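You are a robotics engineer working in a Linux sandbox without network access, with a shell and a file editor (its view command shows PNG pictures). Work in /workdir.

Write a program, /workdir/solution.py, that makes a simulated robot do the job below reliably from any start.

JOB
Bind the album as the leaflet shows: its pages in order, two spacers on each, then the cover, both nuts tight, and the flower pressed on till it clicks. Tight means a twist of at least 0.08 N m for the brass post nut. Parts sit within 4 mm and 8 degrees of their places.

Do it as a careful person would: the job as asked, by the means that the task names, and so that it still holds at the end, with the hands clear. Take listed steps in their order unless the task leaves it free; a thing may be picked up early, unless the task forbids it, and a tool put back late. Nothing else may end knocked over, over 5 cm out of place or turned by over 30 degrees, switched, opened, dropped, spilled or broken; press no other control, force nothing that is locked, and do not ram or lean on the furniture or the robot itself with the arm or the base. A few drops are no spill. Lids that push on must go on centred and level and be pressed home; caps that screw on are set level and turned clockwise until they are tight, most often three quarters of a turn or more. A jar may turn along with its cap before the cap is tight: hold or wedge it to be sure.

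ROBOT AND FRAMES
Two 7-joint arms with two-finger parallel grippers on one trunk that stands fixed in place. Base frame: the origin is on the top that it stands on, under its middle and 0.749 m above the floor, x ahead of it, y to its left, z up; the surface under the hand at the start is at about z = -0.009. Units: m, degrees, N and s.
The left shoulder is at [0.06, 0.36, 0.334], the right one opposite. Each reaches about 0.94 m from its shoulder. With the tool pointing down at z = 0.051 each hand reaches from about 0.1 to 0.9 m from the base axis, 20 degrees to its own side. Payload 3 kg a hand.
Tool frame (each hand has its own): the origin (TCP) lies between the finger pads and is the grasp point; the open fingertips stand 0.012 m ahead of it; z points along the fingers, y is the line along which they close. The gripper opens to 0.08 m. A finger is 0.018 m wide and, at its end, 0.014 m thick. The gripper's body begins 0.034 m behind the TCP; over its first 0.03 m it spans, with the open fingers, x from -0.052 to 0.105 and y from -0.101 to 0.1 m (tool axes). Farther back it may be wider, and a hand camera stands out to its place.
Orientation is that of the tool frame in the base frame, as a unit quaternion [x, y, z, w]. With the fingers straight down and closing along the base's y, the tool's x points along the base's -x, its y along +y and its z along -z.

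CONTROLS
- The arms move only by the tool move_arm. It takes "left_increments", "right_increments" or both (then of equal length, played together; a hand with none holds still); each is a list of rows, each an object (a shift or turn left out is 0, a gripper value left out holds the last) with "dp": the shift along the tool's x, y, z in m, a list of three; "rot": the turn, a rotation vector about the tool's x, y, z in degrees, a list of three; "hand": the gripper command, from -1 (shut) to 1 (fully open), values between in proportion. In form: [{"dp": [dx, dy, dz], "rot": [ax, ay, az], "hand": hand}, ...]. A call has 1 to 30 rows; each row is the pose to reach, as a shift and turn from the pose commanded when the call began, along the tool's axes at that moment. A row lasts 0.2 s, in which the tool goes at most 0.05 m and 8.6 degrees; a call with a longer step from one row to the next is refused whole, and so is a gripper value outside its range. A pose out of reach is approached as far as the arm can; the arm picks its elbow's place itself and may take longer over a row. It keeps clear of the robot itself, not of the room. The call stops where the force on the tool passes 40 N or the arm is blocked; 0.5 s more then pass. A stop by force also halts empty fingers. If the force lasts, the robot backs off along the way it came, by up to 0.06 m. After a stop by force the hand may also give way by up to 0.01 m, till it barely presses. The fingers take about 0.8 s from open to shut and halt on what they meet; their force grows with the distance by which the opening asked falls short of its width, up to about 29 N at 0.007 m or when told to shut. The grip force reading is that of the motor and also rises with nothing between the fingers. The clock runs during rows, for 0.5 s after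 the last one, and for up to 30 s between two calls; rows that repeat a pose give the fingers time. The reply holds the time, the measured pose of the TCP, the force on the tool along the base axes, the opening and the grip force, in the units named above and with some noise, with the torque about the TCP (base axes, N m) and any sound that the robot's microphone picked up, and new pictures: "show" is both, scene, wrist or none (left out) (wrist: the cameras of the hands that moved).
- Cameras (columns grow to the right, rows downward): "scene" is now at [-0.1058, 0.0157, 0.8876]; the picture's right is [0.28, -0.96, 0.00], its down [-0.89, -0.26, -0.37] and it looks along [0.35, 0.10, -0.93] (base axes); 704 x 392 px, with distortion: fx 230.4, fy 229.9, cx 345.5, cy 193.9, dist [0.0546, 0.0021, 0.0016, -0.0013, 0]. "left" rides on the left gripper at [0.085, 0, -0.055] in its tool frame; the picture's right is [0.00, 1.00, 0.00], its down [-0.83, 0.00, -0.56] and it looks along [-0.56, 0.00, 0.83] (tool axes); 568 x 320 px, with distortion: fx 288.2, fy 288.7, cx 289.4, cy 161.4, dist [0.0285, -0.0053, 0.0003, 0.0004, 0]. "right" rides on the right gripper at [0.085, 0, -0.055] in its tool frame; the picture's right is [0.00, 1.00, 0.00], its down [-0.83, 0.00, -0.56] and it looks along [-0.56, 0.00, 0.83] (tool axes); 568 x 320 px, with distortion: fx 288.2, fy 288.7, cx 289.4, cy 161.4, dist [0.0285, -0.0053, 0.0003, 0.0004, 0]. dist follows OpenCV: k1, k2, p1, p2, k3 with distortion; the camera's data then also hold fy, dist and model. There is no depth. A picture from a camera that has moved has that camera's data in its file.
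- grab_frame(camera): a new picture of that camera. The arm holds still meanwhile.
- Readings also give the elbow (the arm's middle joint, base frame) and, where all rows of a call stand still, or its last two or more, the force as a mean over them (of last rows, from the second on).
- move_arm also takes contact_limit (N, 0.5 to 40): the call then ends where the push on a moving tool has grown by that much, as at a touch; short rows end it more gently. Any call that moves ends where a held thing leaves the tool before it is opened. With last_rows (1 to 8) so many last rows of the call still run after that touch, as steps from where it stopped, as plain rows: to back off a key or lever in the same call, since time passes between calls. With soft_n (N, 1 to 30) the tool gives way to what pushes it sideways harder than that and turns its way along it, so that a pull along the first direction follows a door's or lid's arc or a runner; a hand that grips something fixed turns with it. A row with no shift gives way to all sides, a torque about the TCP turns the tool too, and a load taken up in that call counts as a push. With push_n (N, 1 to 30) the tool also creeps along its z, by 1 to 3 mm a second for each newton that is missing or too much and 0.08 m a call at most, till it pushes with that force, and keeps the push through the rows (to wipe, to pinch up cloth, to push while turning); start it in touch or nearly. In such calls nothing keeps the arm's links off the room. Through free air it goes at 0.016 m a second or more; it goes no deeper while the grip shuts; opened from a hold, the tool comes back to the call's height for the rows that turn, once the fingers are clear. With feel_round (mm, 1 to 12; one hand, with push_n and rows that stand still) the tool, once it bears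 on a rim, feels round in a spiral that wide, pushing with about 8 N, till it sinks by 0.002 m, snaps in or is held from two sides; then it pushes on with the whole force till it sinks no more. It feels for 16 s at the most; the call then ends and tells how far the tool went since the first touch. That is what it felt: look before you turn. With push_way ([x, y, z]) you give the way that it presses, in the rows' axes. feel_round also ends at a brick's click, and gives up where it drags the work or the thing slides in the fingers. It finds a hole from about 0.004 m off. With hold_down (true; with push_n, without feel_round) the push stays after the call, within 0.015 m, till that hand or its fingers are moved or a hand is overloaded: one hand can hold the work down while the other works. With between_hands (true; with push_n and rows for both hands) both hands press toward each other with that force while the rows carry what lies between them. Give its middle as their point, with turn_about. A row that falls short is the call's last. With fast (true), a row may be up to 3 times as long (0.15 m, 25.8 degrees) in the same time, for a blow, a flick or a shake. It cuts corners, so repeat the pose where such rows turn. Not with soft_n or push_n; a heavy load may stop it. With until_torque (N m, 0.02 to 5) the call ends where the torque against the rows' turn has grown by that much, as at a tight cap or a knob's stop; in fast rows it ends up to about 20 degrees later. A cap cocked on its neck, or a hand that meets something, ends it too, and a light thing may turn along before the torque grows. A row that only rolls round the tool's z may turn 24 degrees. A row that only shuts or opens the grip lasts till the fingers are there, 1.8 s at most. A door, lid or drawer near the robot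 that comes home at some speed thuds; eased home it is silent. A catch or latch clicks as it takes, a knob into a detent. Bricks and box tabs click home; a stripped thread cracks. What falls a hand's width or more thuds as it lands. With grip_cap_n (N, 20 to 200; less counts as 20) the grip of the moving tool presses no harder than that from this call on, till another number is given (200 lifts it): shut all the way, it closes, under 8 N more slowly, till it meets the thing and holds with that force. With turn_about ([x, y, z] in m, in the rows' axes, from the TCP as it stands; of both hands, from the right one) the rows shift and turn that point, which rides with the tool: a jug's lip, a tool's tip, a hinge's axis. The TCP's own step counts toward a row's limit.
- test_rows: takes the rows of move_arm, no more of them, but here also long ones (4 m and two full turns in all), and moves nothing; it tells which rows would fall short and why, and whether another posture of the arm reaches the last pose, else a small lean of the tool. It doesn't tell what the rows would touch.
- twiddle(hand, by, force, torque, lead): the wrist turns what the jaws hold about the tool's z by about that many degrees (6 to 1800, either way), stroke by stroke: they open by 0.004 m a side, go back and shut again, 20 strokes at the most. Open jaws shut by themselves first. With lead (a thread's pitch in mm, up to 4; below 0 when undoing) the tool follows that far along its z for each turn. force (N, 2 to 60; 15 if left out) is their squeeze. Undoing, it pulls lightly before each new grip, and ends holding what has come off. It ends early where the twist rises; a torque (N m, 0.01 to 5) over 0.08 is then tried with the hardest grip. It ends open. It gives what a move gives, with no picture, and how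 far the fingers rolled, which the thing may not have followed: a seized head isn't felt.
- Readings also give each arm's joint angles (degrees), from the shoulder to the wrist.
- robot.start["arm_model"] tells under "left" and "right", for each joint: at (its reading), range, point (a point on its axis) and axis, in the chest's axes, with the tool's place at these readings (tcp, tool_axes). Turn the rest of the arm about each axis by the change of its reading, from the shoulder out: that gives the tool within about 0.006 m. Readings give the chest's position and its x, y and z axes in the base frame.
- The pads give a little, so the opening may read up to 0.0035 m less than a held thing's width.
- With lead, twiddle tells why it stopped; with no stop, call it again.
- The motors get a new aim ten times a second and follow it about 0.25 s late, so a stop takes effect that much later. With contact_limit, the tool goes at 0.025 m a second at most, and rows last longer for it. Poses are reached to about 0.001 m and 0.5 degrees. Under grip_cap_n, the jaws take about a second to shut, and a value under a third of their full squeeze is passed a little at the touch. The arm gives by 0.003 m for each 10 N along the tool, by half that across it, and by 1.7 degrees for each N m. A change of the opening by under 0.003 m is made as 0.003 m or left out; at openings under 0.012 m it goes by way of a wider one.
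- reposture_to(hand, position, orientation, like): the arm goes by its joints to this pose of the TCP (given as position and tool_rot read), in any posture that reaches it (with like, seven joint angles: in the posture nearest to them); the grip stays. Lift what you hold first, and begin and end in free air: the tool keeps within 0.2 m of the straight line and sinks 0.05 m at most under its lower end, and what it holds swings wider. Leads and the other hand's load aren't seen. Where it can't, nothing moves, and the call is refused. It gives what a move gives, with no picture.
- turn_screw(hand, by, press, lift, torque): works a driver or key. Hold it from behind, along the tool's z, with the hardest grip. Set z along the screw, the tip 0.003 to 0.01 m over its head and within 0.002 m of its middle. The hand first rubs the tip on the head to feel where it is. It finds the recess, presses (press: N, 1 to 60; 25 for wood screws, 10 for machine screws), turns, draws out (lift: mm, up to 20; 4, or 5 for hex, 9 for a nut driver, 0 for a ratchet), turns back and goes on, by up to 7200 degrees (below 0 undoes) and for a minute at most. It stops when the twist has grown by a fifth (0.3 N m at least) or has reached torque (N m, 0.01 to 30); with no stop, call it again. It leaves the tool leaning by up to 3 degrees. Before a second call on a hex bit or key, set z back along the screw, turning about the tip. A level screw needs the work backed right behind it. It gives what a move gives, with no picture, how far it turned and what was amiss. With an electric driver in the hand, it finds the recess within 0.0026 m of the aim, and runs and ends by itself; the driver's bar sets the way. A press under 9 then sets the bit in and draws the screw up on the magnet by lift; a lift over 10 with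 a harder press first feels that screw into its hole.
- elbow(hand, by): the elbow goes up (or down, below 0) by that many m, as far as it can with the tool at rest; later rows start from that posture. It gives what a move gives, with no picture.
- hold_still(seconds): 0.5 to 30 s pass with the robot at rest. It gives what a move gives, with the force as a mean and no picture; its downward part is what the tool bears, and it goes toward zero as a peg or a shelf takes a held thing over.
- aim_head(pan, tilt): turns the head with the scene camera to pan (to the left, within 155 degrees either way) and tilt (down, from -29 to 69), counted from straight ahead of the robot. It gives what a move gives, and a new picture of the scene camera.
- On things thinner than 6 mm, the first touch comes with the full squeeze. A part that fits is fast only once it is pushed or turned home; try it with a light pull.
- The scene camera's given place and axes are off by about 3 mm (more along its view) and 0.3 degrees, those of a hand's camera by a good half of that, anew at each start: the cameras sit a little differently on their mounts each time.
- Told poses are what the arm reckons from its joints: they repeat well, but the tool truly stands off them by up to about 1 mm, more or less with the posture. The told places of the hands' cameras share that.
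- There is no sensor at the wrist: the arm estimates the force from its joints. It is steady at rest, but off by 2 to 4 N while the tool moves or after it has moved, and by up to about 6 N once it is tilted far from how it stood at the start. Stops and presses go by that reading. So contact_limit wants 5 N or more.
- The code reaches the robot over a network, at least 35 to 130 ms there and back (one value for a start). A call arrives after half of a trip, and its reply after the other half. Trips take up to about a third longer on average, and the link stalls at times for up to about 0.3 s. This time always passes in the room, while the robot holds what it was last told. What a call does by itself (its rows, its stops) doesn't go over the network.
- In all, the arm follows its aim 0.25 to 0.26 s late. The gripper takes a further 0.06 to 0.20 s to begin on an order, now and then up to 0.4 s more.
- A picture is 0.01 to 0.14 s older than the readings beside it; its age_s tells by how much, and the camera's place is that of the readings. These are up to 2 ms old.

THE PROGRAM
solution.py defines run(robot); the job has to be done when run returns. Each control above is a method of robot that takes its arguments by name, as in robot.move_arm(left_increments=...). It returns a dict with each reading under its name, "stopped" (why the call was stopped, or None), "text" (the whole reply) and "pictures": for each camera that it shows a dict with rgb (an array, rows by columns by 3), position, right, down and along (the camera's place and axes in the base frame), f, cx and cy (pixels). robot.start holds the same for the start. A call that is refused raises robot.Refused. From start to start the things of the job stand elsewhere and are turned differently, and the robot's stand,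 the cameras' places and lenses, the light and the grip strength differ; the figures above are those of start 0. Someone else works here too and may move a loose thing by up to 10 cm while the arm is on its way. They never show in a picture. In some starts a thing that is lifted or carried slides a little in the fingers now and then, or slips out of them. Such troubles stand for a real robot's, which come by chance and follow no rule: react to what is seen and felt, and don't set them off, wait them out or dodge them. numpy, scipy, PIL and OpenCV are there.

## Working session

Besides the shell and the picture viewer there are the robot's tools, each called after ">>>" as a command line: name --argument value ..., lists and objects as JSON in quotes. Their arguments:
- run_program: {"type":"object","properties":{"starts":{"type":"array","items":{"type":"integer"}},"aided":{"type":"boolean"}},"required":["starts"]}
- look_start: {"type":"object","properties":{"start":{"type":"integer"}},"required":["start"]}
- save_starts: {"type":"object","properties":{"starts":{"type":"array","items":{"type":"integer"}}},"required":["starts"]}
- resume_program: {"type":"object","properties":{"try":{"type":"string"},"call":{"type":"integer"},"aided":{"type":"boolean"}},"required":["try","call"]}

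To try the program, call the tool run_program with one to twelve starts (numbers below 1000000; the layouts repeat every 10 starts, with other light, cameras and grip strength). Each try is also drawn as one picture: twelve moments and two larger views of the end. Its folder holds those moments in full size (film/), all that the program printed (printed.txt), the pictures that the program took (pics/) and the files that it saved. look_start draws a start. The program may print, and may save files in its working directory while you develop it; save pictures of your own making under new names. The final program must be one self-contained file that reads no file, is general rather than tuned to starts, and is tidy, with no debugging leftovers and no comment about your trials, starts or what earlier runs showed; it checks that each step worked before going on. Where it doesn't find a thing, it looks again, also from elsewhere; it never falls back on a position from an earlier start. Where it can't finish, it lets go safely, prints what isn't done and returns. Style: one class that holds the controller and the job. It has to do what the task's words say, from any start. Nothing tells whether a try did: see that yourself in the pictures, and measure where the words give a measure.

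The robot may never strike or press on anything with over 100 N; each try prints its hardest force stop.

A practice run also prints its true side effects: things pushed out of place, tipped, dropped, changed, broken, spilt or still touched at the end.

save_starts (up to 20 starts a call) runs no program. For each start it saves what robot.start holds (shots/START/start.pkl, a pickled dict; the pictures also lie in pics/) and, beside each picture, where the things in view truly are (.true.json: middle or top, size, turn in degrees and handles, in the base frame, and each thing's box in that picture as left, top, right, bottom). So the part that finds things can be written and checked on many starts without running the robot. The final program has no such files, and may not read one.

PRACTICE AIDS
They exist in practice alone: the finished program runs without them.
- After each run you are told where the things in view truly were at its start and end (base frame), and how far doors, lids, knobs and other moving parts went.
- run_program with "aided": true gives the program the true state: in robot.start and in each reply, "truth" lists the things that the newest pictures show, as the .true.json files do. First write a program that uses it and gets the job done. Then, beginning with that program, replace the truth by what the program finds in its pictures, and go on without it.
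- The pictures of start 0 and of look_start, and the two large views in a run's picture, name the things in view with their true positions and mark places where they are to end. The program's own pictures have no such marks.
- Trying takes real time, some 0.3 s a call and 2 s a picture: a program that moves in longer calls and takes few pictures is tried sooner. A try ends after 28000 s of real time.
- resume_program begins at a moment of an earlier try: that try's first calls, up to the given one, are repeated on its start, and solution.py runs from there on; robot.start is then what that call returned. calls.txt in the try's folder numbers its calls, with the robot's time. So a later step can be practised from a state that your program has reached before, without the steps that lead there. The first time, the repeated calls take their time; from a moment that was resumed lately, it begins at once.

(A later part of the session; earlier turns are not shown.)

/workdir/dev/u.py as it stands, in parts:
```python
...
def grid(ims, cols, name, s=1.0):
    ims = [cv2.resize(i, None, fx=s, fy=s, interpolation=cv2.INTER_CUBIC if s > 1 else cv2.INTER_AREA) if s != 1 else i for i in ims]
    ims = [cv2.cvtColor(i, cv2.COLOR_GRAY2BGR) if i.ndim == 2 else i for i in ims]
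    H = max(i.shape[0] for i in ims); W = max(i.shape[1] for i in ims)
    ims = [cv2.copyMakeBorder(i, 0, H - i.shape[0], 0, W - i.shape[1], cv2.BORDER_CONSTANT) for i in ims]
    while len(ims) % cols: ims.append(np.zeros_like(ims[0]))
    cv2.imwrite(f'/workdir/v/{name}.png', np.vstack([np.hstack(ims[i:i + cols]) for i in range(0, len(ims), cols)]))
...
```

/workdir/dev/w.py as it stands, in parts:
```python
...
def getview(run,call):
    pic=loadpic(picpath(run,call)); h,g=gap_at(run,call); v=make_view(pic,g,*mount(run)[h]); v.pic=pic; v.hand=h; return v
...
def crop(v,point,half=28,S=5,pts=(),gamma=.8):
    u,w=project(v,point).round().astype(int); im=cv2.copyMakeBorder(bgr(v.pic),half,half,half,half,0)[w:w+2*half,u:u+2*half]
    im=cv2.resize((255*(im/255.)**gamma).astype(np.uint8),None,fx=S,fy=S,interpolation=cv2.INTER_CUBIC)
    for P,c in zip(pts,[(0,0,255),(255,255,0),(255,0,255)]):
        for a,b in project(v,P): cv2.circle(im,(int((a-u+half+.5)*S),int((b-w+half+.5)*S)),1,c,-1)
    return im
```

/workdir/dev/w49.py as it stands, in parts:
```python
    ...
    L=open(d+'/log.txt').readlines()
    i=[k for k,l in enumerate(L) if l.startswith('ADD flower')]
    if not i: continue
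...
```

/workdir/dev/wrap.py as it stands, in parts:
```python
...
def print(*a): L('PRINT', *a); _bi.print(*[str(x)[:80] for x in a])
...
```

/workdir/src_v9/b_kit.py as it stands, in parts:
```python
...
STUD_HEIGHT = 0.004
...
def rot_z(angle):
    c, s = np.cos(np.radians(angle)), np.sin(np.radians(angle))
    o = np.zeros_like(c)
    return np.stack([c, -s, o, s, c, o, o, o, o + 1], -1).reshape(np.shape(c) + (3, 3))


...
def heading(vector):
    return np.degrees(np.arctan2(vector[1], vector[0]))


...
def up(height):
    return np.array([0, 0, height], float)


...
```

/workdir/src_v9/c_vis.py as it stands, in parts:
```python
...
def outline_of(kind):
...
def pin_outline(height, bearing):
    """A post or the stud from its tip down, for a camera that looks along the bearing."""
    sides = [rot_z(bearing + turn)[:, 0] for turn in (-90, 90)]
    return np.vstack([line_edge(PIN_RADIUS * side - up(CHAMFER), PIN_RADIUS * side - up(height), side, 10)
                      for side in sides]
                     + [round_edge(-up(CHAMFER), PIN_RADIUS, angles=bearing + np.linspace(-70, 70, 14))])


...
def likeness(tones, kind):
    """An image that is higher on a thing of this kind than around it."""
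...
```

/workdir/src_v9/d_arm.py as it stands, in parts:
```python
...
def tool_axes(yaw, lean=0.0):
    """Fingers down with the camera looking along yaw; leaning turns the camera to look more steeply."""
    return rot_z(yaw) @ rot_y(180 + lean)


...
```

```bash
cd /workdir && W=170 ./lg 048_123 776 792; W=170 ./lg 048_123 803 812;  W=170 ./lg 048_123 826 842 | grep -v "#"; W=170 ./lg 048_123 850 866 | grep -v "#"
```

```text
 #776 right {n: 1, dp: [0.4, -0.3, -1.1]} t 1327.9 [174.6 172.3 8.6] F [0.4, -1.0, 1.1] T 0.12 gap 0.0317 q [ 79 34 -1 125 1 20 62] 
 #777 right {n: 1, hand: -1.0} t 1328.9 [174.7 172.3 8.6] F [0.4, -1.1, 1.2] T 0.11 gap 0.0208 q [ 79 34 -1 125 1 20 62] 
 #778 grab_frame right
EXAMINE [call 778 t 1328.9 cpu 152]
 fit nut [ 0.54 -0.11 -13.3 0. 0. 0. ] d [ 0.54 -0.11 0. 0. 0. 0. ] sup 1.00/0.35 vis 0.57 med 0.39
 fit nut [ 0.97 -0.11 -13.3 0. -3.62 0. ] d [ 0.43 0. 0. 0. -3.62 0. ] sup 1.00/0.35 vis 0.57 med 0.39
 examine -> True
 #779 right {n: 6, dp: [-0.0, -0.0, -101.5]} t 1330.9 [174.5 171.7 110.3] F [0.0, 1.1, -1.9] T 0.0 gap 0.0208 q [ 79 20 -1 129 0 31 62] 
 #780 rep right {} t 1333.7 [ 388.7 -240.6 339.9] F [0.2, 2.5, 0.1] T -0.01 gap 0.0208 q [ 20 -36 0 152 0 64 -16] 
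 #781 rep right {} t 1337.2 [321.5 304. 110. ] F [-0.5, -1.9, 1.0] T -0.07 gap 0.0208 q [ 33 57 48 83 -46 60 -16] 
 #782 right {n: 2, dp: [-0.0, -50.0, -0.0]} t 1338.2 [370. 319.6 110.6] F [-1.1, -0.2, -1.6] T 0.15 gap 0.0208 q [ 36 62 46 72 -45 65 -23] 
 #783 grab_frame right
 #784 right {n: 3, dp: [-0.3, 50.9, 0.7]} t 1339.7 [321.7 303.2 109.4] F [0.6, 0.5, 0.0] T -0.05 gap 0.0208 q [ 34 57 47 84 -45 60 -17] 
 #785 grab_frame right
EXAMINE [call 785 t 1339.7 cpu 152]
 fit nut [ 2.1 -0.42 -13.3 0. 0. 0. ] d [ 1.56 -0.3 0. 0. 0. 0. ] sup 0.53/0.53 vis 0.57 med 0.44
 fit nut [ 0.75 -0.42 -13.3 0. 5.52 0. ] d [-1.35 0. 0. 0. 5.52 0. ] sup 1.00/0.75 vis 0.53 med 0.49
 examine -> False
PRINT Trouble with the near nut: the nut has slid in the fingers
SET_DOWN [call 785 t 1339.7 cpu 152]
 #786 rep right {} t 1342.0 [322. 303.7 189.9] F [-0.8, 0.0, -1.9] T 0.01 gap 0.0208 q [ 32 50 51 83 -41 66 -19] 
 #787 rep right {} t 1344.1 [316.3 95.2 116.7] F [-0.2, 0.3, -1.1] T 0.1 gap 0.0208 q [ 46 19 16 128 -17 40 -31] 
 #788 rep right {} t 1346.2 [176.8 172.8 110.4] F [1.9, -0.3, -0.1] T 0.11 gap 0.0208 q [ 76 20 1 128 -1 31 -86] 
 #789 right {n: 3, dp: [-0.0, 0.0, 72.0]} t 1347.5 [176.9 172.5 38.2] F [0.6, 0.3, 0.3] T 0.09 gap 0.0208 q [ 76 30 2 127 -3 23 -86] 
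 #790 right {cl: 9, n: 7, dp: [-0.1, -0.3, 26.8]} t 1349.5 [176.8 172.5 11.2] F [-0.7, -0.1, -0.3] T 0.15 gap 0.0208 q [ 76 34 1 125 -1 21 -87] 
 #791 right {cl: 7, n: 6, dp: [0.1, -0.4, 5.8]} t 1351.3 [176.9 174.4 8.3] F [-0.2, 1.6, 3.0] T -0.08 gap 0.0208 q [ 77 35 0 125 -1 21 -86] 
LET_GO [call 791 t 1351.3 cpu 153]
 #792 right {n: 1, hand: -0.2} t 1352.7 [176.9 174.2 8.2] F [-0.4, 0.4, -1.0] T -0.12 gap 0.0317 q [ 77 35 0 125 -1 21 -86] 
 #803 grab_frame right
EXAMINE [call 803 t 1366.7 cpu 154]
 fit nut [ 0.67 -0.71 -13.2 0. 0. 0. ] d [ 0.67 -0.71 0. 0. 0. 0. ] sup 1.00/0.56 vis 0.53 med 0.42
 fit nut [ 0.82 -0.71 -13.2 0. -1.63 0. ] d [ 0.15 -0. 0. 0. -1.63 0. ] sup 1.00/0.56 vis 0.53 med 0.42
 examine -> True
 #804 right {n: 6, dp: [-0.0, 0.0, -101.7]} t 1368.7 [177.2 172.3 110.1] F [-1.7, 0.9, -1.8] T 0.0 gap 0.0208 q [ 76 20 2 128 -1 31 18] 
 #805 rep right {} t 1370.1 [225.5 58.3 170.2] F [-0.7, 0.9, -0.5] T 0.11 gap 0.0208 q [ 70 0 -2 147 0 34 19] 
 #806 rep right {} t 1372.7 [362.5 234.5 150.8] F [-1.3, 0.1, 0.1] T -0.02 gap 0.0208 q [ 19 48 53 97 -44 58 -20] 
 #807 rep right {} t 1373.9 [322.3 303.1 110.5] F [0.0, -0.5, 0.6] T 0.17 gap 0.0208 q [ 33 57 48 84 -46 60 -17] 
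 #808 right {n: 3, dp: [-0.0, -50.0, -0.0]} t 1375.1 [369.8 319. 110.2] F [-0.8, 0.2, -0.1] T 0.08 gap 0.0208 q [ 36 62 46 72 -45 64 -23] 
 #809 grab_frame right
 #810 right {n: 3, dp: [0.4, 50.1, -0.3]} t 1376.5 [322.7 303.1 110.3] F [0.3, 0.6, 0.1] T 0.13 gap 0.0208 q [ 33 57 48 84 -46 60 -16] 
 #811 grab_frame right
EXAMINE [call 811 t 1376.5 cpu 154]
 fit nut [ 2.22 0.11 -13.2 0. 0. 0. ] d [1.55 0.82 0. 0. 0. 0. ] sup 0.50/0.39 vis 0.60 med 0.06
 fit nut [ 0.66 0.11 -13.2 0. 7.06 0. ] d [-1.55 0. 0. 0. 7.06 0. ] sup 0.83/0.50 vis 0.60 med 0.41
 examine -> False
PRINT Trouble with the near nut: the nut has slid in the fingers
SET_DOWN [call 811 t 1376.5 cpu 154]
 #812 rep right {} t 1380.2 [ 482.8 -206.6 170.2] F [0.8, 1.6, -0.6] T -0.04 gap 0.0208 q [ 16 0 4 147 0 34 -17] 
EXAMINE [call 828 t 1401.3 cpu 156]
 fit nut [ -0.51 0.48 -13.5 0. 0. 0. ] d [-0.51 0.48 0. 0. 0. 0. ] sup 1.00/0.59 vis 0.57 med 0.42
 fit nut [ -0.4 0.48 -13.5 0. -2.29 0. ] d [ 0.11 -0. 0. 0. -2.29 0. ] sup 1.00/0.65 vis 0.57 med 0.43
 examine -> True
EXAMINE [call 836 t 1413.9 cpu 156]
 fit nut [ 0.39 0.09 -13.5 0. 0. 0. ] d [ 0.9 -0.4 0. 0. 0. 0. ] sup 0.50/0.44 vis 0.60 med 0.15
 fit nut [ -1.16 0.09 -13.5 0. 6.26 0. ] d [-1.55 0. 0. 0. 6.26 0. ] sup 0.94/0.83 vis 0.60 med 0.51
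 examine -> False
PRINT Trouble with the near nut: the nut has slid in the fingers
SET_DOWN [call 836 t 1413.9 cpu 156]
LET_GO [call 841 t 1427.4 cpu 157]
EXAMINE [call 853 t 1440.8 cpu 158]
 fit nut [ 0.92 0.79 -13.6 0. 0. 0. ] d [0.92 0.79 0. 0. 0. 0. ] sup 1.00/0.38 vis 0.53 med 0.39
 fit nut [ 1.25 0.79 -13.6 0. -2.8 0. ] d [ 0.33 -0. 0. 0. -2.8 0. ] sup 1.00/0.56 vis 0.53 med 0.41
 examine -> True
EXAMINE [call 861 t 1453.5 cpu 158]
 fit nut [ 0.47 0.75 -13.6 0. 0. 0. ] d [-0.45 -0.05 0. 0. 0. 0. ] sup 0.62/0.44 vis 0.53 med 0.37
 fit nut [ 0.91 0.75 -13.6 0. 4.86 0. ] d [0.44 0. 0. 0. 4.86 0. ] sup 0.94/0.75 vis 0.53 med 0.52
 examine -> True
 fit any [320.39 303.19 64.53 -96.81 0. 0. ] d [-1.94 -0.38 -0.07 -0. 0. 0. ] sup 1.00/1.00 vis 1.00 med 0.79
SET_ON [320.39 303.19 64.6 83.19 0. 0. ] [call 861 t 1453.5 cpu 158]
```

```bash
cd /workdir && W=170 ./lg 048_280 838 850 | grep -v "#"; W=170 ./lg 048_280 905 960 | grep "fit any"; echo; W=170 ./lg 048_280 1020 1200 | grep "fit any\|SET_ON\|depth_b\|PRESS\|PRINT"; cat dev/w.py; ls runs/048_start280
```

```text
EXAMINE [call 842 t 1430.6 cpu 150]
 fit any [ -0.03 0. -13.7 0.42 0. 0. ] d [-0.03 0. 0. 0.42 0. 0. ] sup 1.00/0.18 vis 0.71 med 0.28
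 examine -> True
EXAMINE [call 848 t 1438.2 cpu 150]
 fit any [ -4.56 -0.09 -13.7 1.02 0. 0. ] d [-4.53 -0.09 0. 0.6 0. 0. ] sup 0.86/0.25 vis 0.75 med 0.25
 examine -> False
PRINT Trouble with the flower: the flower has slid in the fingers
SET_DOWN [call 848 t 1438.2 cpu 150]
 fit any [ -0.11 0.06 -13.5 0.82 0. 0. ] d [ 0.09 -0.02 0. -0.73 0. 0. ] sup 0.88/0.26 vis 0.71 med 0.27
 fit any [244.03 92. 60.13 -83.45 0. 0. ] d [ 4.54 1.35 1.73 -0. 0. 0. ] sup 1.00/1.00 vis 1.00 med 0.84
 fit any [ -0.16 0.04 -13.5 0.41 0. 0. ] d [-0.05 -0.01 0. -0.41 0. 0. ] sup 0.91/0.46 vis 0.73 med 0.36
 fit any [ 0.05 0. -13.5 0.32 0. 0. ] d [ 0.21 -0.04 0. -0.09 0. 0. ] sup 0.83/0.29 vis 0.73 med 0.26
 fit any [245.31 91.91 60.49 -83.45 0. 0. ] d [ 5.82 1.26 2.09 -0. 0. 0. ] sup 1.00/1.00 vis 1.00 med 0.78
 fit any [ -0.05 -0.02 -13.5 0.64 0. 0. ] d [-0.1 -0.02 0. 0.32 0. 0. ] sup 0.94/0.35 vis 0.71 med 0.33
 fit any [ 0.11 0.02 -13.5 0.64 0. 0. ] d [ 0.16 0.04 0. -0. 0. 0. ] sup 0.82/0.26 vis 0.71 med 0.27
 fit any [244.68 92.07 59.72 -83.45 0. 0. ] d [ 5.19 1.42 1.32 -0. 0. 0. ] sup 1.00/1.00 vis 1.00 med 0.79
 fit any [ 1.18 0.37 -13.5 -4.26 0. 0. ] d [ 1.07 0.35 0. -4.89 0. 0. ] sup 0.97/0.24 vis 0.71 med 0.32
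 fit any [ 1.27 0.06 -13.5 0.61 0. 0. ] d [ 0.09 -0.31 0. 4.87 0. 0. ] sup 0.77/0.23 vis 0.73 med 0.30
 fit any [243.13 91.82 58.75 -83.45 0. 0. ] d [ 3.64 1.17 0.35 -0. 0. 0. ] sup 1.00/1.00 vis 1.00 med 0.82
 fit any [ 1.45 0.18 -13.5 -2. 0. 0. ] d [ 0.17 0.13 0. -2.61 0. 0. ] sup 0.91/0.32 vis 0.71 med 0.32
 fit any [ 1.42 -0.06 -13.5 1.18 0. 0. ] d [-0.02 -0.24 0. 3.18 0. 0. ] sup 0.76/0.29 vis 0.71 med 0.31
 fit any [243.09 91.65 58.92 -83.45 0. 0. ] d [ 3.6 1. 0.52 -0. 0. 0. ] sup 1.00/1.00 vis 1.00 med 0.79
 fit any [ 1.18 0.07 -13.5 6.84 0. 0. ] d [-0.25 0.13 0. 5.66 0. 0. ] sup 0.88/0.24 vis 0.71 med 0.31
 fit any [ 2.3 -0.11 -13.5 1.12 0. 0. ] d [ 1.12 -0.18 0. -5.72 0. 0. ] sup 0.66/0.17 vis 0.73 med 0.27
 fit any [242.35 91.74 58.35 -83.45 0. 0. ] d [ 2.86 1.09 -0.05 -0. 0. 0. ] sup 1.00/1.00 vis 1.00 med 0.76

 fit any [ 3.25 0.52 -12.6 5.64 0. 0. ] d [3.25 0.52 0. 5.64 0. 0. ] sup 0.91/0.35 vis 0.71 med 0.29
 fit any [ 3.59 -0.05 -12.6 -7.62 0. 0. ] d [ 0.34 -0.57 0. -13.26 0. 0. ] sup 0.68/0.06 vis 0.71 med 0.20
 fit any [242.5 93.77 59.99 -83.45 0. 0. ] d [ 3.01 3.12 1.59 -0. 0. 0. ] sup 1.00/1.00 vis 1.00 med 0.78
SET_ON [ 242.5 93.77 58.4 -173.45 0. 0. ] [call 1037 t 1695.6 cpu 204]
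 fit any [ 1.75 0.01 -12.6 -2.01 0. 0. ] d [-1.83 0.06 0. 5.61 0. 0. ] sup 0.85/0.35 vis 0.71 med 0.31
 depth_below -> 0.0041042607572915335
PRINT Trouble with the flower: it is not in its place
 fit any [ 0.5 0.03 -12.7 0.53 0. 0. ] d [0.5 0.03 0. 0.53 0. 0. ] sup 0.68/0.21 vis 0.71 med 0.24
 fit any [ 1.15 0.19 -13.7 -0.53 0. 0. ] d [ 1.15 0.19 0. -0.53 0. 0. ] sup 0.97/0.26 vis 0.73 med 0.29
 fit any [ 0.85 0.03 -13.7 -0.93 0. 0. ] d [-0.3 -0.15 0. -0.4 0. 0. ] sup 1.00/0.26 vis 0.73 med 0.25
 fit any [241.22 93.81 59.21 -83.45 0. 0. ] d [ 1.73 3.16 0.81 -0. 0. 0. ] sup 1.00/1.00 vis 1.00 med 0.87
SET_ON [ 241.22 93.81 58.4 -173.45 0. 0. ] [call 1138 t 1852.2 cpu 233]
 fit any [ 0.74 0.03 -13.7 -1.18 0. 0. ] d [-0.11 -0.01 0. -0.25 0. 0. ] sup 0.97/0.54 vis 0.73 med 0.45
 depth_below -> 0.004202956720747553
PRESS_FLOWER left flower turn 0 lean 0 [ 239.49 90.65 54.4 -173.45 0. 0. ] cost 1.39 [ 242.38 93.4 55.64 -174.05 0. 0. ] [call 1149 t 1863.0 cpu 234]
PRINT The album is bound.
import sys,time,glob,re,pickle
exec(''.join(open(f).read() for f in sorted(glob.glob('/workdir/src/[a-f]_*.py'))))
from u import picpath,gap_at,state,loadpic,bgr,grid
np.set_printoptions(suppress=True,linewidth=220,precision=3,legacy='1.25')
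def mm(p): return np.r_[np.asarray(p[:3]) * 1000, p[3:]].round(2)
import functools
@functools.cache
def mount(run):
    L=open(f'/workdir/runs/{run.replace("_","_start")}/log.txt').readlines()
    l=[l for l in L if l.startswith('SURVEY cpu')][0]
    pics=[loadpic(picpath(run,c)) for c in map(int,re.findall(r'  #(\d+) grab_frame',''.join(L))[:12])]
    return {k:(v[:3]/1000,cast_of(pics[:6] if k=='left' else pics[6:])) for k,v in eval(l[l.index('{'):],{'array':np.array}).items()}
def getview(run,call):
    pic=loadpic(picpath(run,call)); h,g=gap_at(run,call); v=make_view(pic,g,*mount(run)[h]); v.pic=pic; v.hand=h; return v
def logged(run,what):
    out=[];n=0
    for l in open(f'/workdir/runs/{run.replace("_","_start")}/log.txt'):
        if m:=re.match(r'  #(\d+)',l): n=int(m.group(1))
        if l.startswith('   fit '+what):
            p=np.array(re.search(r'\[(.*?)\]',l).group(1).split(),float); p[:3]/=1000; p=np.pad(p,(0,6-len(p))); out.append((n,p))
    return out
def crop(v,point,half=28,S=5,pts=(),gamma=.8):
    u,w=project(v,point).round().astype(int); im=cv2.copyMakeBorder(bgr(v.pic),half,half,half,half,0)[w:w+2*half,u:u+2*half]
    im=cv2.resize((255*(im/255.)**gamma).astype(np.uint8),None,fx=S,fy=S,interpolation=cv2.INTER_CUBIC)
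    for P,c in zip(pts,[(0,0,255),(255,255,0),(255,0,255)]):
        for a,b in project(v,P): cv2.circle(im,(int((a-u+half+.5)*S),int((b-w+half+.5)*S)),1,c,-1)
    return im
calls.txt
film
film.png
log.txt
pics
printed.txt
solution.py
state_103.pkl
state_1049.pkl
state_129.pkl
state_156.pkl
state_210.pkl
state_240.pkl
state_265.pkl
state_297.pkl
state_332.pkl
state_357.pkl
state_410.pkl
state_446.pkl
state_45.pkl
state_496.pkl
state_551.pkl
state_598.pkl
state_647.pkl
state_678.pkl
state_701.pkl
state_742.pkl
state_77.pkl
state_806.pkl
state_852.pkl
state_972.pkl
state_981.pkl
```

```bash
cd /workdir && W=170 ./lg 048_126 903 1200 | grep "fit any\|SET_ON\|depth_b\|PRESS\|PRINT\|FIND_SEATED"
```

```text
 fit any [ 1.07 -0.04 -13.5 1.98 0. 0. ] d [ 1.07 -0.04 -0. 1.98 0. 0. ] sup 0.85/0.26 vis 0.71 med 0.29
 fit any [ 1.48 0.19 -13.5 1.43 0. 0. ] d [ 0.41 0.23 0. -0.55 0. 0. ] sup 0.97/0.20 vis 0.73 med 0.27
 fit any [347.29 394.65 60. -91.67 0. 0. ] d [ 3.1 2.7 1.2 -0. 0. 0. ] sup 1.00/1.00 vis 1.00 med 0.78
SET_ON [ 347.29 394.65 58.8 -181.67 0. 0. ] [call 927 t 1641.1 cpu 223]
 fit any [ 1.02 -0.06 -13.5 1.34 0. 0. ] d [-0.47 -0.26 0. -0.08 0. 0. ] sup 0.91/0.37 vis 0.73 med 0.38
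 depth_below -> 0.0012995256681807843
 fit any [ 1.57 0.04 -13.5 1.94 0. 0. ] d [0.55 0.1 0. 0.6 0. 0. ] sup 0.94/0.26 vis 0.73 med 0.31
 fit any [347.43 394.74 59.73 -91.67 0. 0. ] d [ 3.24 2.79 0.93 -0. 0. 0. ] sup 1.00/1.00 vis 1.00 med 0.74
SET_ON [ 346.31 394.77 58.8 -181.67 0. 0. ] [call 937 t 1650.2 cpu 223]
 fit any [ 1.21 0.05 -13.5 0.45 0. 0. ] d [-0.36 0.01 0. -1.49 0. 0. ] sup 0.91/0.35 vis 0.71 med 0.32
 depth_below -> 0.0012975464711288826
 fit any [ 1.63 0.14 -13.5 0.82 0. 0. ] d [0.42 0.09 0. 0.37 0. 0. ] sup 1.00/0.26 vis 0.73 med 0.27
 fit any [346.42 394.85 58.89 -91.67 0. 0. ] d [ 2.22 2.9 0.09 -0. 0. 0. ] sup 1.00/1.00 vis 1.00 med 0.75
SET_ON [ 345.83 393.9 58.8 -181.67 0. 0. ] [call 947 t 1658.9 cpu 223]
 fit any [ 1.13 -0.04 -13.5 1.62 0. 0. ] d [-0.5 -0.18 0. 0.8 0. 0. ] sup 0.97/0.35 vis 0.71 med 0.33
 depth_below -> 0.0014971016911405274
 fit any [ 2.45 -0.35 -13.5 4.45 0. 0. ] d [ 1.32 -0.31 0. 2.83 0. 0. ] sup 0.85/0.21 vis 0.71 med 0.29
 fit any [347.56 394.64 60. -91.67 0. 0. ] d [ 3.36 2.69 1.2 -0. 0. 0. ] sup 1.00/1.00 vis 1.00 med 0.80
SET_ON [ 348.09 393.66 58.8 -181.67 0. 0. ] [call 957 t 1668.3 cpu 223]
 fit any [ 1.11 0.15 -13.5 1.68 0. 0. ] d [-1.34 0.5 0. -2.77 0. 0. ] sup 0.94/0.49 vis 0.73 med 0.36
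 depth_below -> 0.0014956918435063415
 fit any [ 2.31 0.34 -13.5 -2.36 0. 0. ] d [ 1.2 0.19 0. -4.04 0. 0. ] sup 0.85/0.32 vis 0.71 med 0.29
 fit any [347.45 394.66 60.2 -91.67 0. 0. ] d [ 3.26 2.71 1.4 -0. 0. 0. ] sup 1.00/1.00 vis 1.00 med 0.72
SET_ON [ 348.57 394.63 58.8 -181.67 0. 0. ] [call 967 t 1677.1 cpu 223]
 fit any [ 1.22 -0.01 -13.5 1.49 0. 0. ] d [-1.09 -0.35 0. 3.85 0. 0. ] sup 0.89/0.46 vis 0.73 med 0.37
 depth_below -> 0.001499904157005752
 fit any [ 2.3 0.31 -13.5 -2.16 0. 0. ] d [ 1.08 0.32 0. -3.65 0. 0. ] sup 0.88/0.26 vis 0.71 med 0.31
 fit any [347.32 394.8 59.3 -91.67 0. 0. ] d [ 3.13 2.85 0.5 -0. 0. 0. ] sup 1.00/1.00 vis 1.00 med 0.73
SET_ON [ 347.91 395.76 58.8 -181.67 0. 0. ] [call 977 t 1685.9 cpu 224]
 fit any [ 1.18 -0.02 -13.5 1.36 0. 0. ] d [-1.12 -0.33 0. 3.52 0. 0. ] sup 0.97/0.46 vis 0.73 med 0.35
 depth_below -> 0.0016000087013475425
 fit any [ 2.71 -0.22 -13.5 7.06 0. 0. ] d [ 1.53 -0.19 0. 5.7 0. 0. ] sup 0.85/0.26 vis 0.71 med 0.28
 fit any [347.62 394.78 59.96 -91.67 0. 0. ] d [ 3.42 2.83 1.16 -0. 0. 0. ] sup 1.00/1.00 vis 1.00 med 0.75
SET_ON [ 347.09 395.77 58.8 -181.67 0. 0. ] [call 987 t 1694.8 cpu 224]
 fit any [ 1.22 0.12 -13.5 2.4 0. 0. ] d [-1.5 0.34 0. -4.65 0. 0. ] sup 0.91/0.37 vis 0.73 med 0.33
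 depth_below -> 0.0014024489322169292
PRINT Trouble with the flower: it does not go on the stud
 fit any [ -0.14 -0.03 -13.4 -0.13 0. 0. ] d [-0.14 -0.03 -0. -0.13 0. 0. ] sup 1.00/0.44 vis 0.71 med 0.36
 fit any [ -0.13 0.13 -13.4 -0.75 0. 0. ] d [ 0.01 0.16 0. -0.62 0. 0. ] sup 1.00/0.12 vis 0.69 med 0.28
 fit any [347.52 394.64 59.98 -91.67 0. 0. ] d [ 3.33 2.69 1.17 -0. 0. 0. ] sup 1.00/1.00 vis 1.00 med 0.80
SET_ON [ 347.52 394.64 58.81 -181.67 0. 0. ] [call 1032 t 1747.4 cpu 225]
 fit any [ -0.43 0. -13.4 -1.18 0. 0. ] d [-0.3 -0.13 0. -0.43 0. 0. ] sup 0.94/0.39 vis 0.69 med 0.33
 depth_below -> 0.0010115796164461219
 fit any [ 0.31 0.16 -13.4 -4.69 0. 0. ] d [ 0.75 0.16 0. -3.5 0. 0. ] sup 0.91/0.29 vis 0.71 med 0.32
 fit any [347.81 394.57 59.81 -91.67 0. 0. ] d [ 3.61 2.62 1. -0. 0. 0. ] sup 1.00/1.00 vis 1.00 med 0.83
SET_ON [ 346.69 394.61 58.81 -181.67 0. 0. ] [call 1042 t 1756.6 cpu 225]
 fit any [ -0.5 0.17 -13.4 2.25 0. 0. ] d [-0.81 0.01 0. 6.93 0. 0. ] sup 0.91/0.37 vis 0.73 med 0.31
 depth_below -> 0.0016092496513467405
 fit any [ 1. 0.22 -13.4 -5.57 0. 0. ] d [ 1.49 0.05 0. -7.81 0. 0. ] sup 0.85/0.12 vis 0.71 med 0.24
 fit any [349.52 394.51 60.48 -91.67 0. 0. ] d [ 5.32 2.56 1.67 -0. 0. 0. ] sup 1.00/1.00 vis 1.00 med 0.78
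SET_ON [ 348.93 393.55 58.81 -181.67 0. 0. ] [call 1052 t 1765.8 cpu 226]
 fit any [ -0.49 0.19 -13.4 1.65 0. 0. ] d [-1.49 -0.03 0. 7.22 0. 0. ] sup 0.88/0.35 vis 0.71 med 0.35
 depth_below -> 0.0013114285949063845
 fit any [ -0.11 0.5 -13.4 1.83 0. 0. ] d [0.38 0.3 0. 0.18 0. 0. ] sup 0.88/0.12 vis 0.71 med 0.25
 fit any [348.78 394.68 59.76 -91.67 0. 0. ] d [ 4.58 2.73 0.95 -0. 0. 0. ] sup 1.00/1.00 vis 1.00 med 0.75
SET_ON [ 349.31 393.69 58.81 -181.67 0. 0. ] [call 1062 t 1774.7 cpu 226]
 fit any [ -0.55 0.2 -13.4 1.97 0. 0. ] d [-0.44 -0.29 0. 0.14 0. 0. ] sup 0.80/0.43 vis 0.73 med 0.33
 depth_below -> 0.0015096443472249824
 fit any [ -0.34 0.27 -13.4 1.12 0. 0. ] d [ 0.21 0.07 0. -0.85 0. 0. ] sup 0.82/0.12 vis 0.71 med 0.23
 fit any [348.66 394.69 59.98 -91.67 0. 0. ] d [ 4.46 2.74 1.17 -0. 0. 0. ] sup 1.00/1.00 vis 1.00 med 0.80
SET_ON [ 349.78 394.65 58.81 -181.67 0. 0. ] [call 1072 t 1783.8 cpu 226]
 fit any [ -0.54 -0.12 -13.4 -2.01 0. 0. ] d [-0.21 -0.39 0. -3.13 0. 0. ] sup 0.79/0.35 vis 0.71 med 0.31
 depth_below -> 0.002010509443570112
FIND_SEATED left flower turn 0 lean 0 [ 344.2 391.95 54.81 -181.67 0. 0. ] cost 6.15 0 [call 1079 t 1791.8 cpu 226]
PRINT Trouble with the flower: it is not in its place
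FIND_SEATED left flower turn 0 lean 0 [ 344.2 391.95 54.81 -181.67 0. 0. ] cost 6.15 0 [call 1083 t 1794.4 cpu 226]
 fit any [ 0.07 0.04 -13.3 -2.19 0. 0. ] d [ 0.07 0.04 0. -2.19 0. 0. ] sup 0.85/0.12 vis 0.71 med 0.31
 fit any [ 0.19 0.06 -13.3 -0.01 0. 0. ] d [0.12 0.02 0. 2.18 0. 0. ] sup 0.97/0.26 vis 0.71 med 0.34
 fit any [348.13 394.5 59.99 -91.67 0. 0. ] d [ 3.93 2.55 1.17 -0. 0. 0. ] sup 1.00/1.00 vis 1.00 med 0.80
SET_ON [ 348.13 394.5 58.82 -181.67 0. 0. ] [call 1171 t 1926.9 cpu 240]
 fit any [ -0.31 0.19 -13.3 -0.48 0. 0. ] d [-0.5 0.13 0. -0.47 0. 0. ] sup 1.00/0.42 vis 0.69 med 0.37
 depth_below -> 0.003621216687080535
FIND_SEATED left flower turn 0 lean 0 [ 344.2 391.95 54.82 -181.67 0. 0. ] cost 6.15 0 [call 1178 t 1935.0 cpu 240]
PRESS_FLOWER left flower turn 0 lean 0 [ 344.2 391.95 54.82 -181.67 0. 0. ] cost 6.15 [ 348.91 394.1 56.67 -182.17 0. 0. ] [call 1182 t 1937.6 cpu 240]
PRINT The album is bound.
```

```bash
cd /workdir/dev && cat > w70.py <<'E'
from w import *
ims=[]
for run,calls,p in (('048_280',(908,910),(244.03,92,60.13)),('048_280',(948,950),(242.35,91.74,58.35)),('048_280',(1136,1138),(241.22,93.81,59.21)),('048_126',(925,927),(347.29,394.65,60.)),('048_126',(1169,1171),(348.13,394.5,59.99))):
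    p=np.array(p)/1000
    for c in calls:
        v=getview(run,c); o=pin_outline(STUD_HEIGHT,heading(p-v.position))
        ims.append(crop(v,p,half=24,S=6,pts=[p+o[:,:3]]))
grid(ims,4,'a',1)
E
OMP_NUM_THREADS=1 python w70.py
```

```text
(no output)
```

View /workdir/v/a.png

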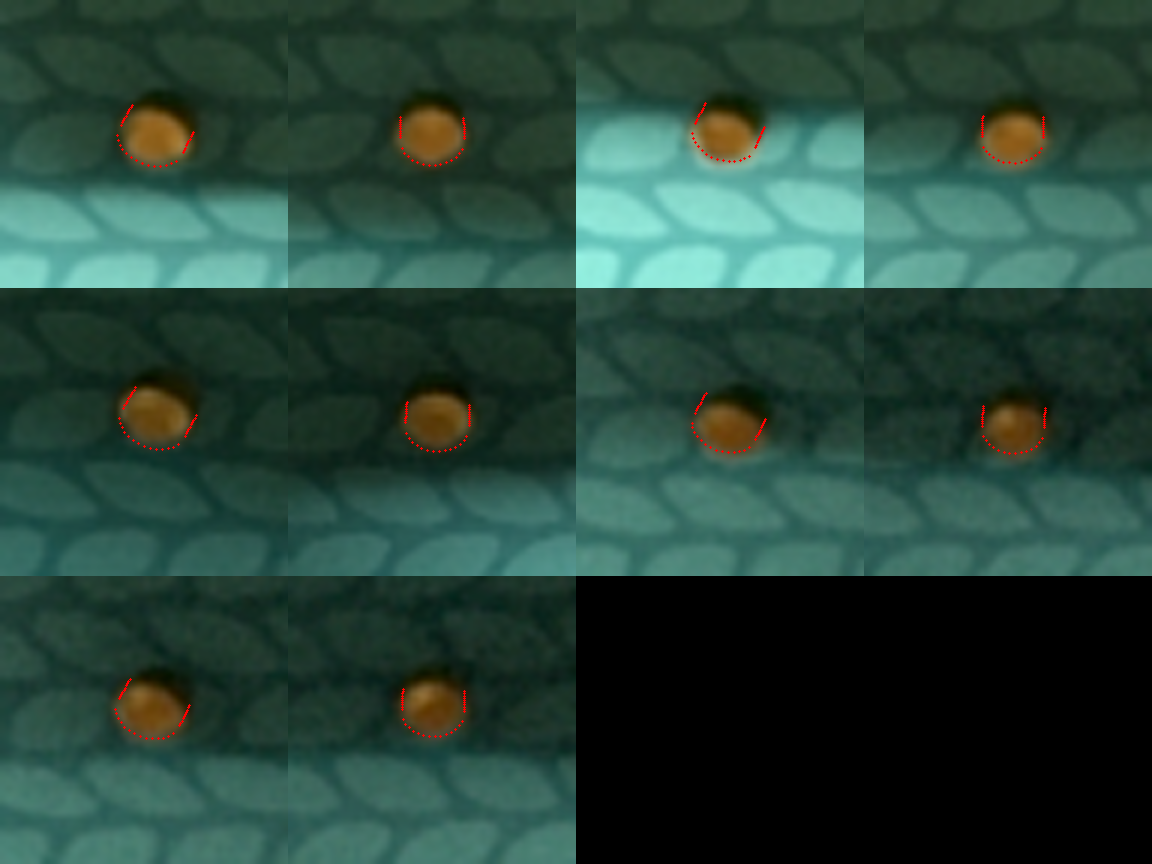

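```bash
cd /workdir/dev && cat > w71.py <<'E'
from w import *
import os
def nums(l): return np.array(re.search(r'\[(.*?)\]',l).group(1).split(),float)
rows=[]
for d in sorted(glob.glob('/workdir/runs/0*_start*')):
    if not os.path.exists(d+'/log.txt') or int(os.path.basename(d)[:3])<25: continue
    L=open(d+'/log.txt').readlines()
    i=[k for k,l in enumerate(L) if l.startswith('ADD flower')]
    if not i: continue
    L=L[i[0]:]; att=[]; frames=[]; fits=[]; tcp=None
    for l in L:
        if m:=re.match(r'  #(\d+) grab_frame (\w+)',l): frames.append(int(m.group(1))); hand=m.group(2)
        elif m:=re.match(r'  #\d+ .* t [\d.]+ (\[.*?\])',l): tcp=nums(m.group(1))
        elif l.startswith('   fit any'): fits.append((nums(l),nums(l[l.index(' d '):])))
        elif l.startswith('SET_ON'): att.append(dict(tip=fits[-1][0],d=fits[-1][1],grip=fits[-2][0],aim=nums(l),frames=frames[-2:],hand=hand))
        elif 'depth_below ->' in l and att: att[-1].update(depth=float(l.split()[-1])*1000,tcp=tcp,grip2=fits[-1][0],frame2=frames[-1])
    rows.append((os.path.basename(d).replace('_start','_'),att))
pickle.dump(rows,open('fl.pkl','wb'))
for run,att in rows:
    good=[a for a in att if a.get('depth',0)>3]
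    if not good: print(run,'no good',len(att)); continue
    g=good[-1]; R=rot_z(g['aim'][3]); stud=g['tcp']+R@g['grip2'][:3]
    out=[]
    for a in att[:4]:
        if 'depth' not in a or a['hand']!=g['hand']: continue
        R=rot_z(a['aim'][3]); e=(a['tip'][:3]-stud)@R; f=(a['tcp']+R@a['grip2'][:3]-stud)@R
        out.append('tip%5.1f%5.1f dz%4.1f at%5.1f%5.1f g%4.1f D%4.1f'%(e[0],e[1],a['d'][2],f[0],f[1],a['grip2'][0]-a['grip'][0],a['depth']))
    print(run.ljust(8),len(att),' | '.join(out))
E
OMP_NUM_THREADS=1 python w71.py
```

```text
026_60   1 tip  0.0  0.2 dz 0.2 at  0.0  0.0 g 0.0 D 3.5
026_61   2 tip -2.5 -0.0 dz 2.3 at -2.2  0.4 g 0.2 D 1.2 | tip -1.4 -0.3 dz 1.0 at  0.0  0.0 g 0.1 D 4.3
026_62 no good 1
026_63   2 tip -0.8  0.5 dz 1.2 at -1.1  0.3 g-0.1 D 0.9 | tip -0.7  0.4 dz 0.9 at  0.0  0.0 g 0.2 D 3.8
026_67   1 tip -0.8 -0.2 dz-0.1 at  0.0  0.0 g 0.1 D 3.8
026_69   1 tip -0.7  0.5 dz 0.4 at  0.0  0.0 g 0.3 D 4.2
026_74 no good 1
029_70   2 tip -0.9 -0.5 dz 0.7 at -1.3 -0.6 g-0.0 D 1.1 | tip -1.4 -0.4 dz 1.1 at  0.0  0.0 g-0.1 D 4.6
029_71   2 tip -1.4  0.2 dz 1.2 at -1.6  0.4 g 0.1 D 1.2 | tip -1.2  0.3 dz 0.4 at  0.0  0.0 g 0.0 D 4.0
029_73   1 tip  0.2  0.1 dz 0.1 at  0.0  0.0 g-0.0 D 4.1
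029_75 no good 1
029_77   1 tip -0.5  0.6 dz 0.6 at  0.0  0.0 g-0.1 D 4.3
029_79   2 tip -0.9 -0.7 dz 0.7 at -1.5 -0.1 g-0.1 D 1.0 | tip -1.5 -0.6 dz 1.4 at  0.0  0.0 g 0.0 D 4.1
029_82   1 tip  0.4 -0.3 dz 1.0 at  0.0  0.0 g-0.2 D 4.2
029_84   1 tip -0.4  0.2 dz-0.4 at  0.0  0.0 g 0.3 D 3.9
029_88   1 tip -0.7  1.5 dz 0.7 at  0.0  0.0 g 0.6 D 4.4
029_96   1 tip -0.2 -0.3 dz 0.5 at  0.0  0.0 g 0.2 D 3.9
029_98   9 tip  1.4 -1.7 dz 1.3 at  1.0 -0.5 g 0.0 D 0.7 | tip  0.5 -1.6 dz 1.4 at  1.0 -1.4 g 0.0 D 1.0 | tip  0.6 -1.6 dz 1.1 at  1.1  0.3 g-0.1 D 0.9 | tip  0.5 -1.5 dz 1.0 at -0.4 -0.3 g-0.1 D 0.8
031_100  2 tip -0.5  0.8 dz 1.0 at -0.7  0.8 g 0.1 D 0.9 | tip -0.7  0.5 dz 0.7 at  0.0  0.0 g 0.1 D 3.9
031_101  1 tip -0.5  0.2 dz 1.2 at  0.0  0.0 g 0.2 D 3.5
031_102  1 tip  0.4 -0.3 dz 1.1 at  0.0  0.0 g-0.1 D 3.6
031_103 no good 2
031_104 no good 1
031_105  1 tip -1.2 -0.0 dz 0.7 at  0.0  0.0 g 0.1 D 4.1
031_107 no good 1
031_108  1 tip  0.4 -1.1 dz 0.4 at  0.0  0.0 g-0.0 D 4.0
031_109  1 tip  0.6  0.2 dz 0.7 at  0.0  0.0 g 0.3 D 4.1
031_112  2 tip -1.0 -0.0 dz 0.3 at -1.7  0.4 g-0.2 D 1.2 | tip -1.1 -0.2 dz 0.0 at  0.0  0.0 g-0.1 D 4.4
031_114 no good 2
037_120  1 tip -0.9 -0.4 dz 1.9 at  0.0  0.0 g 0.3 D 4.1
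037_121 no good 1
037_122 no good 1
037_124  1 tip -0.1  0.4 dz 1.5 at  0.0  0.0 g-0.1 D 3.7
037_125  2 tip -0.7 -0.9 dz 1.0 at -1.1  0.2 g 0.0 D 0.6 | tip -1.1 -0.8 dz 0.9 at  0.0  0.0 g-0.0 D 4.4
037_128  1 tip  0.2  1.1 dz 1.4 at  0.0  0.0 g 0.3 D 4.0
037_129  1 tip  0.2 -0.6 dz 0.4 at  0.0  0.0 g-0.0 D 3.9
037_132  7 tip  0.2  0.1 dz 0.7 at -0.3  0.6 g-0.1 D 1.2 | tip -0.8  0.4 dz 1.1 at -0.1  1.0 g-0.0 D 1.3 | tip -0.9  0.2 dz 0.8 at -0.1  1.2 g-0.1 D 1.1 | tip -0.5  0.2 dz 0.5 at -1.5  2.0 g-0.1 D 1.0
048_123  1 tip -0.1  0.9 dz 0.7 at  0.0  0.0 g-0.1 D 3.4
048_126  13 tip  1.1 -0.4 dz 1.2 at  0.4 -0.5 g-0.5 D 1.3 | tip  1.0 -0.5 dz 0.9 at  1.3 -0.1 g-0.4 D 1.3 | tip  2.0 -0.6 dz 0.1 at  1.7  0.4 g-0.5 D 1.5 | tip  0.9 -0.4 dz 1.2 at -1.0  1.1 g-1.3 D 1.5
048_127 no good 1
048_136  1 tip  0.2 -0.2 dz 0.2 at  0.0  0.0 g 0.6 D 3.7
048_220  1 tip  0.2  0.6 dz 1.1 at  0.0  0.0 g-0.1 D 4.4
048_256  2 tip -0.0  0.3 dz 0.7 at -0.5  0.8 g-0.5 D 0.7 | tip -0.3  0.2 dz 0.6 at  0.0  0.0 g-0.8 D 3.6
048_266  2 tip -0.8  0.1 dz 0.5 at -1.4 -0.6 g-0.3 D 1.2 | tip -0.5  0.2 dz 0.3 at  0.0  0.0 g-0.3 D 3.7
048_280  8 
048_288  1 tip -0.7  1.3 dz 0.4 at  0.0  0.0 g 0.1 D 3.5
048_293  1 tip  0.2  0.4 dz 1.5 at  0.0  0.0 g-0.0 D 3.4
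048_294 no good 1
048_311 no good 1
```

```bash
cd /workdir/dev && cat > w72.py <<'E'
from w import *
ims=[];lk=[]
for run,c,g in (('048_123',778,(0.54,-0.11,-13.3)),('048_123',785,(0.54,-0.11,-13.3)),('048_123',803,(.67,-.71,-13.2)),('048_123',811,(.67,-.71,-13.2))):
    v=getview(run,c); turn=v.tool_axes@tool_axes(0).T
    p=v.tcp+turn@(np.array(g)/1000); o=outline_of('nut')
    pts=p+o[:,:3]; facing=np.sum(o[:,3:6]*(v.position-pts),-1)>0; pts=pts-np.outer(facing*o[:,6],(0,0,1))
    ims.append(crop(v,p+up(.005),half=48,S=3,pts=[pts],gamma=1))
    im=np.clip(np.nan_to_num(likeness(v.tones,'nut'))*160,0,255).astype(np.uint8); v.pic={**v.pic,'rgb':np.dstack([im]*3)}
    lk.append(crop(v,p+up(.005),half=48,S=3,pts=[pts],gamma=1))
grid(ims+lk,4,'a',1)
E
OMP_NUM_THREADS=1 python w72.py
```

```text
(no output)
```

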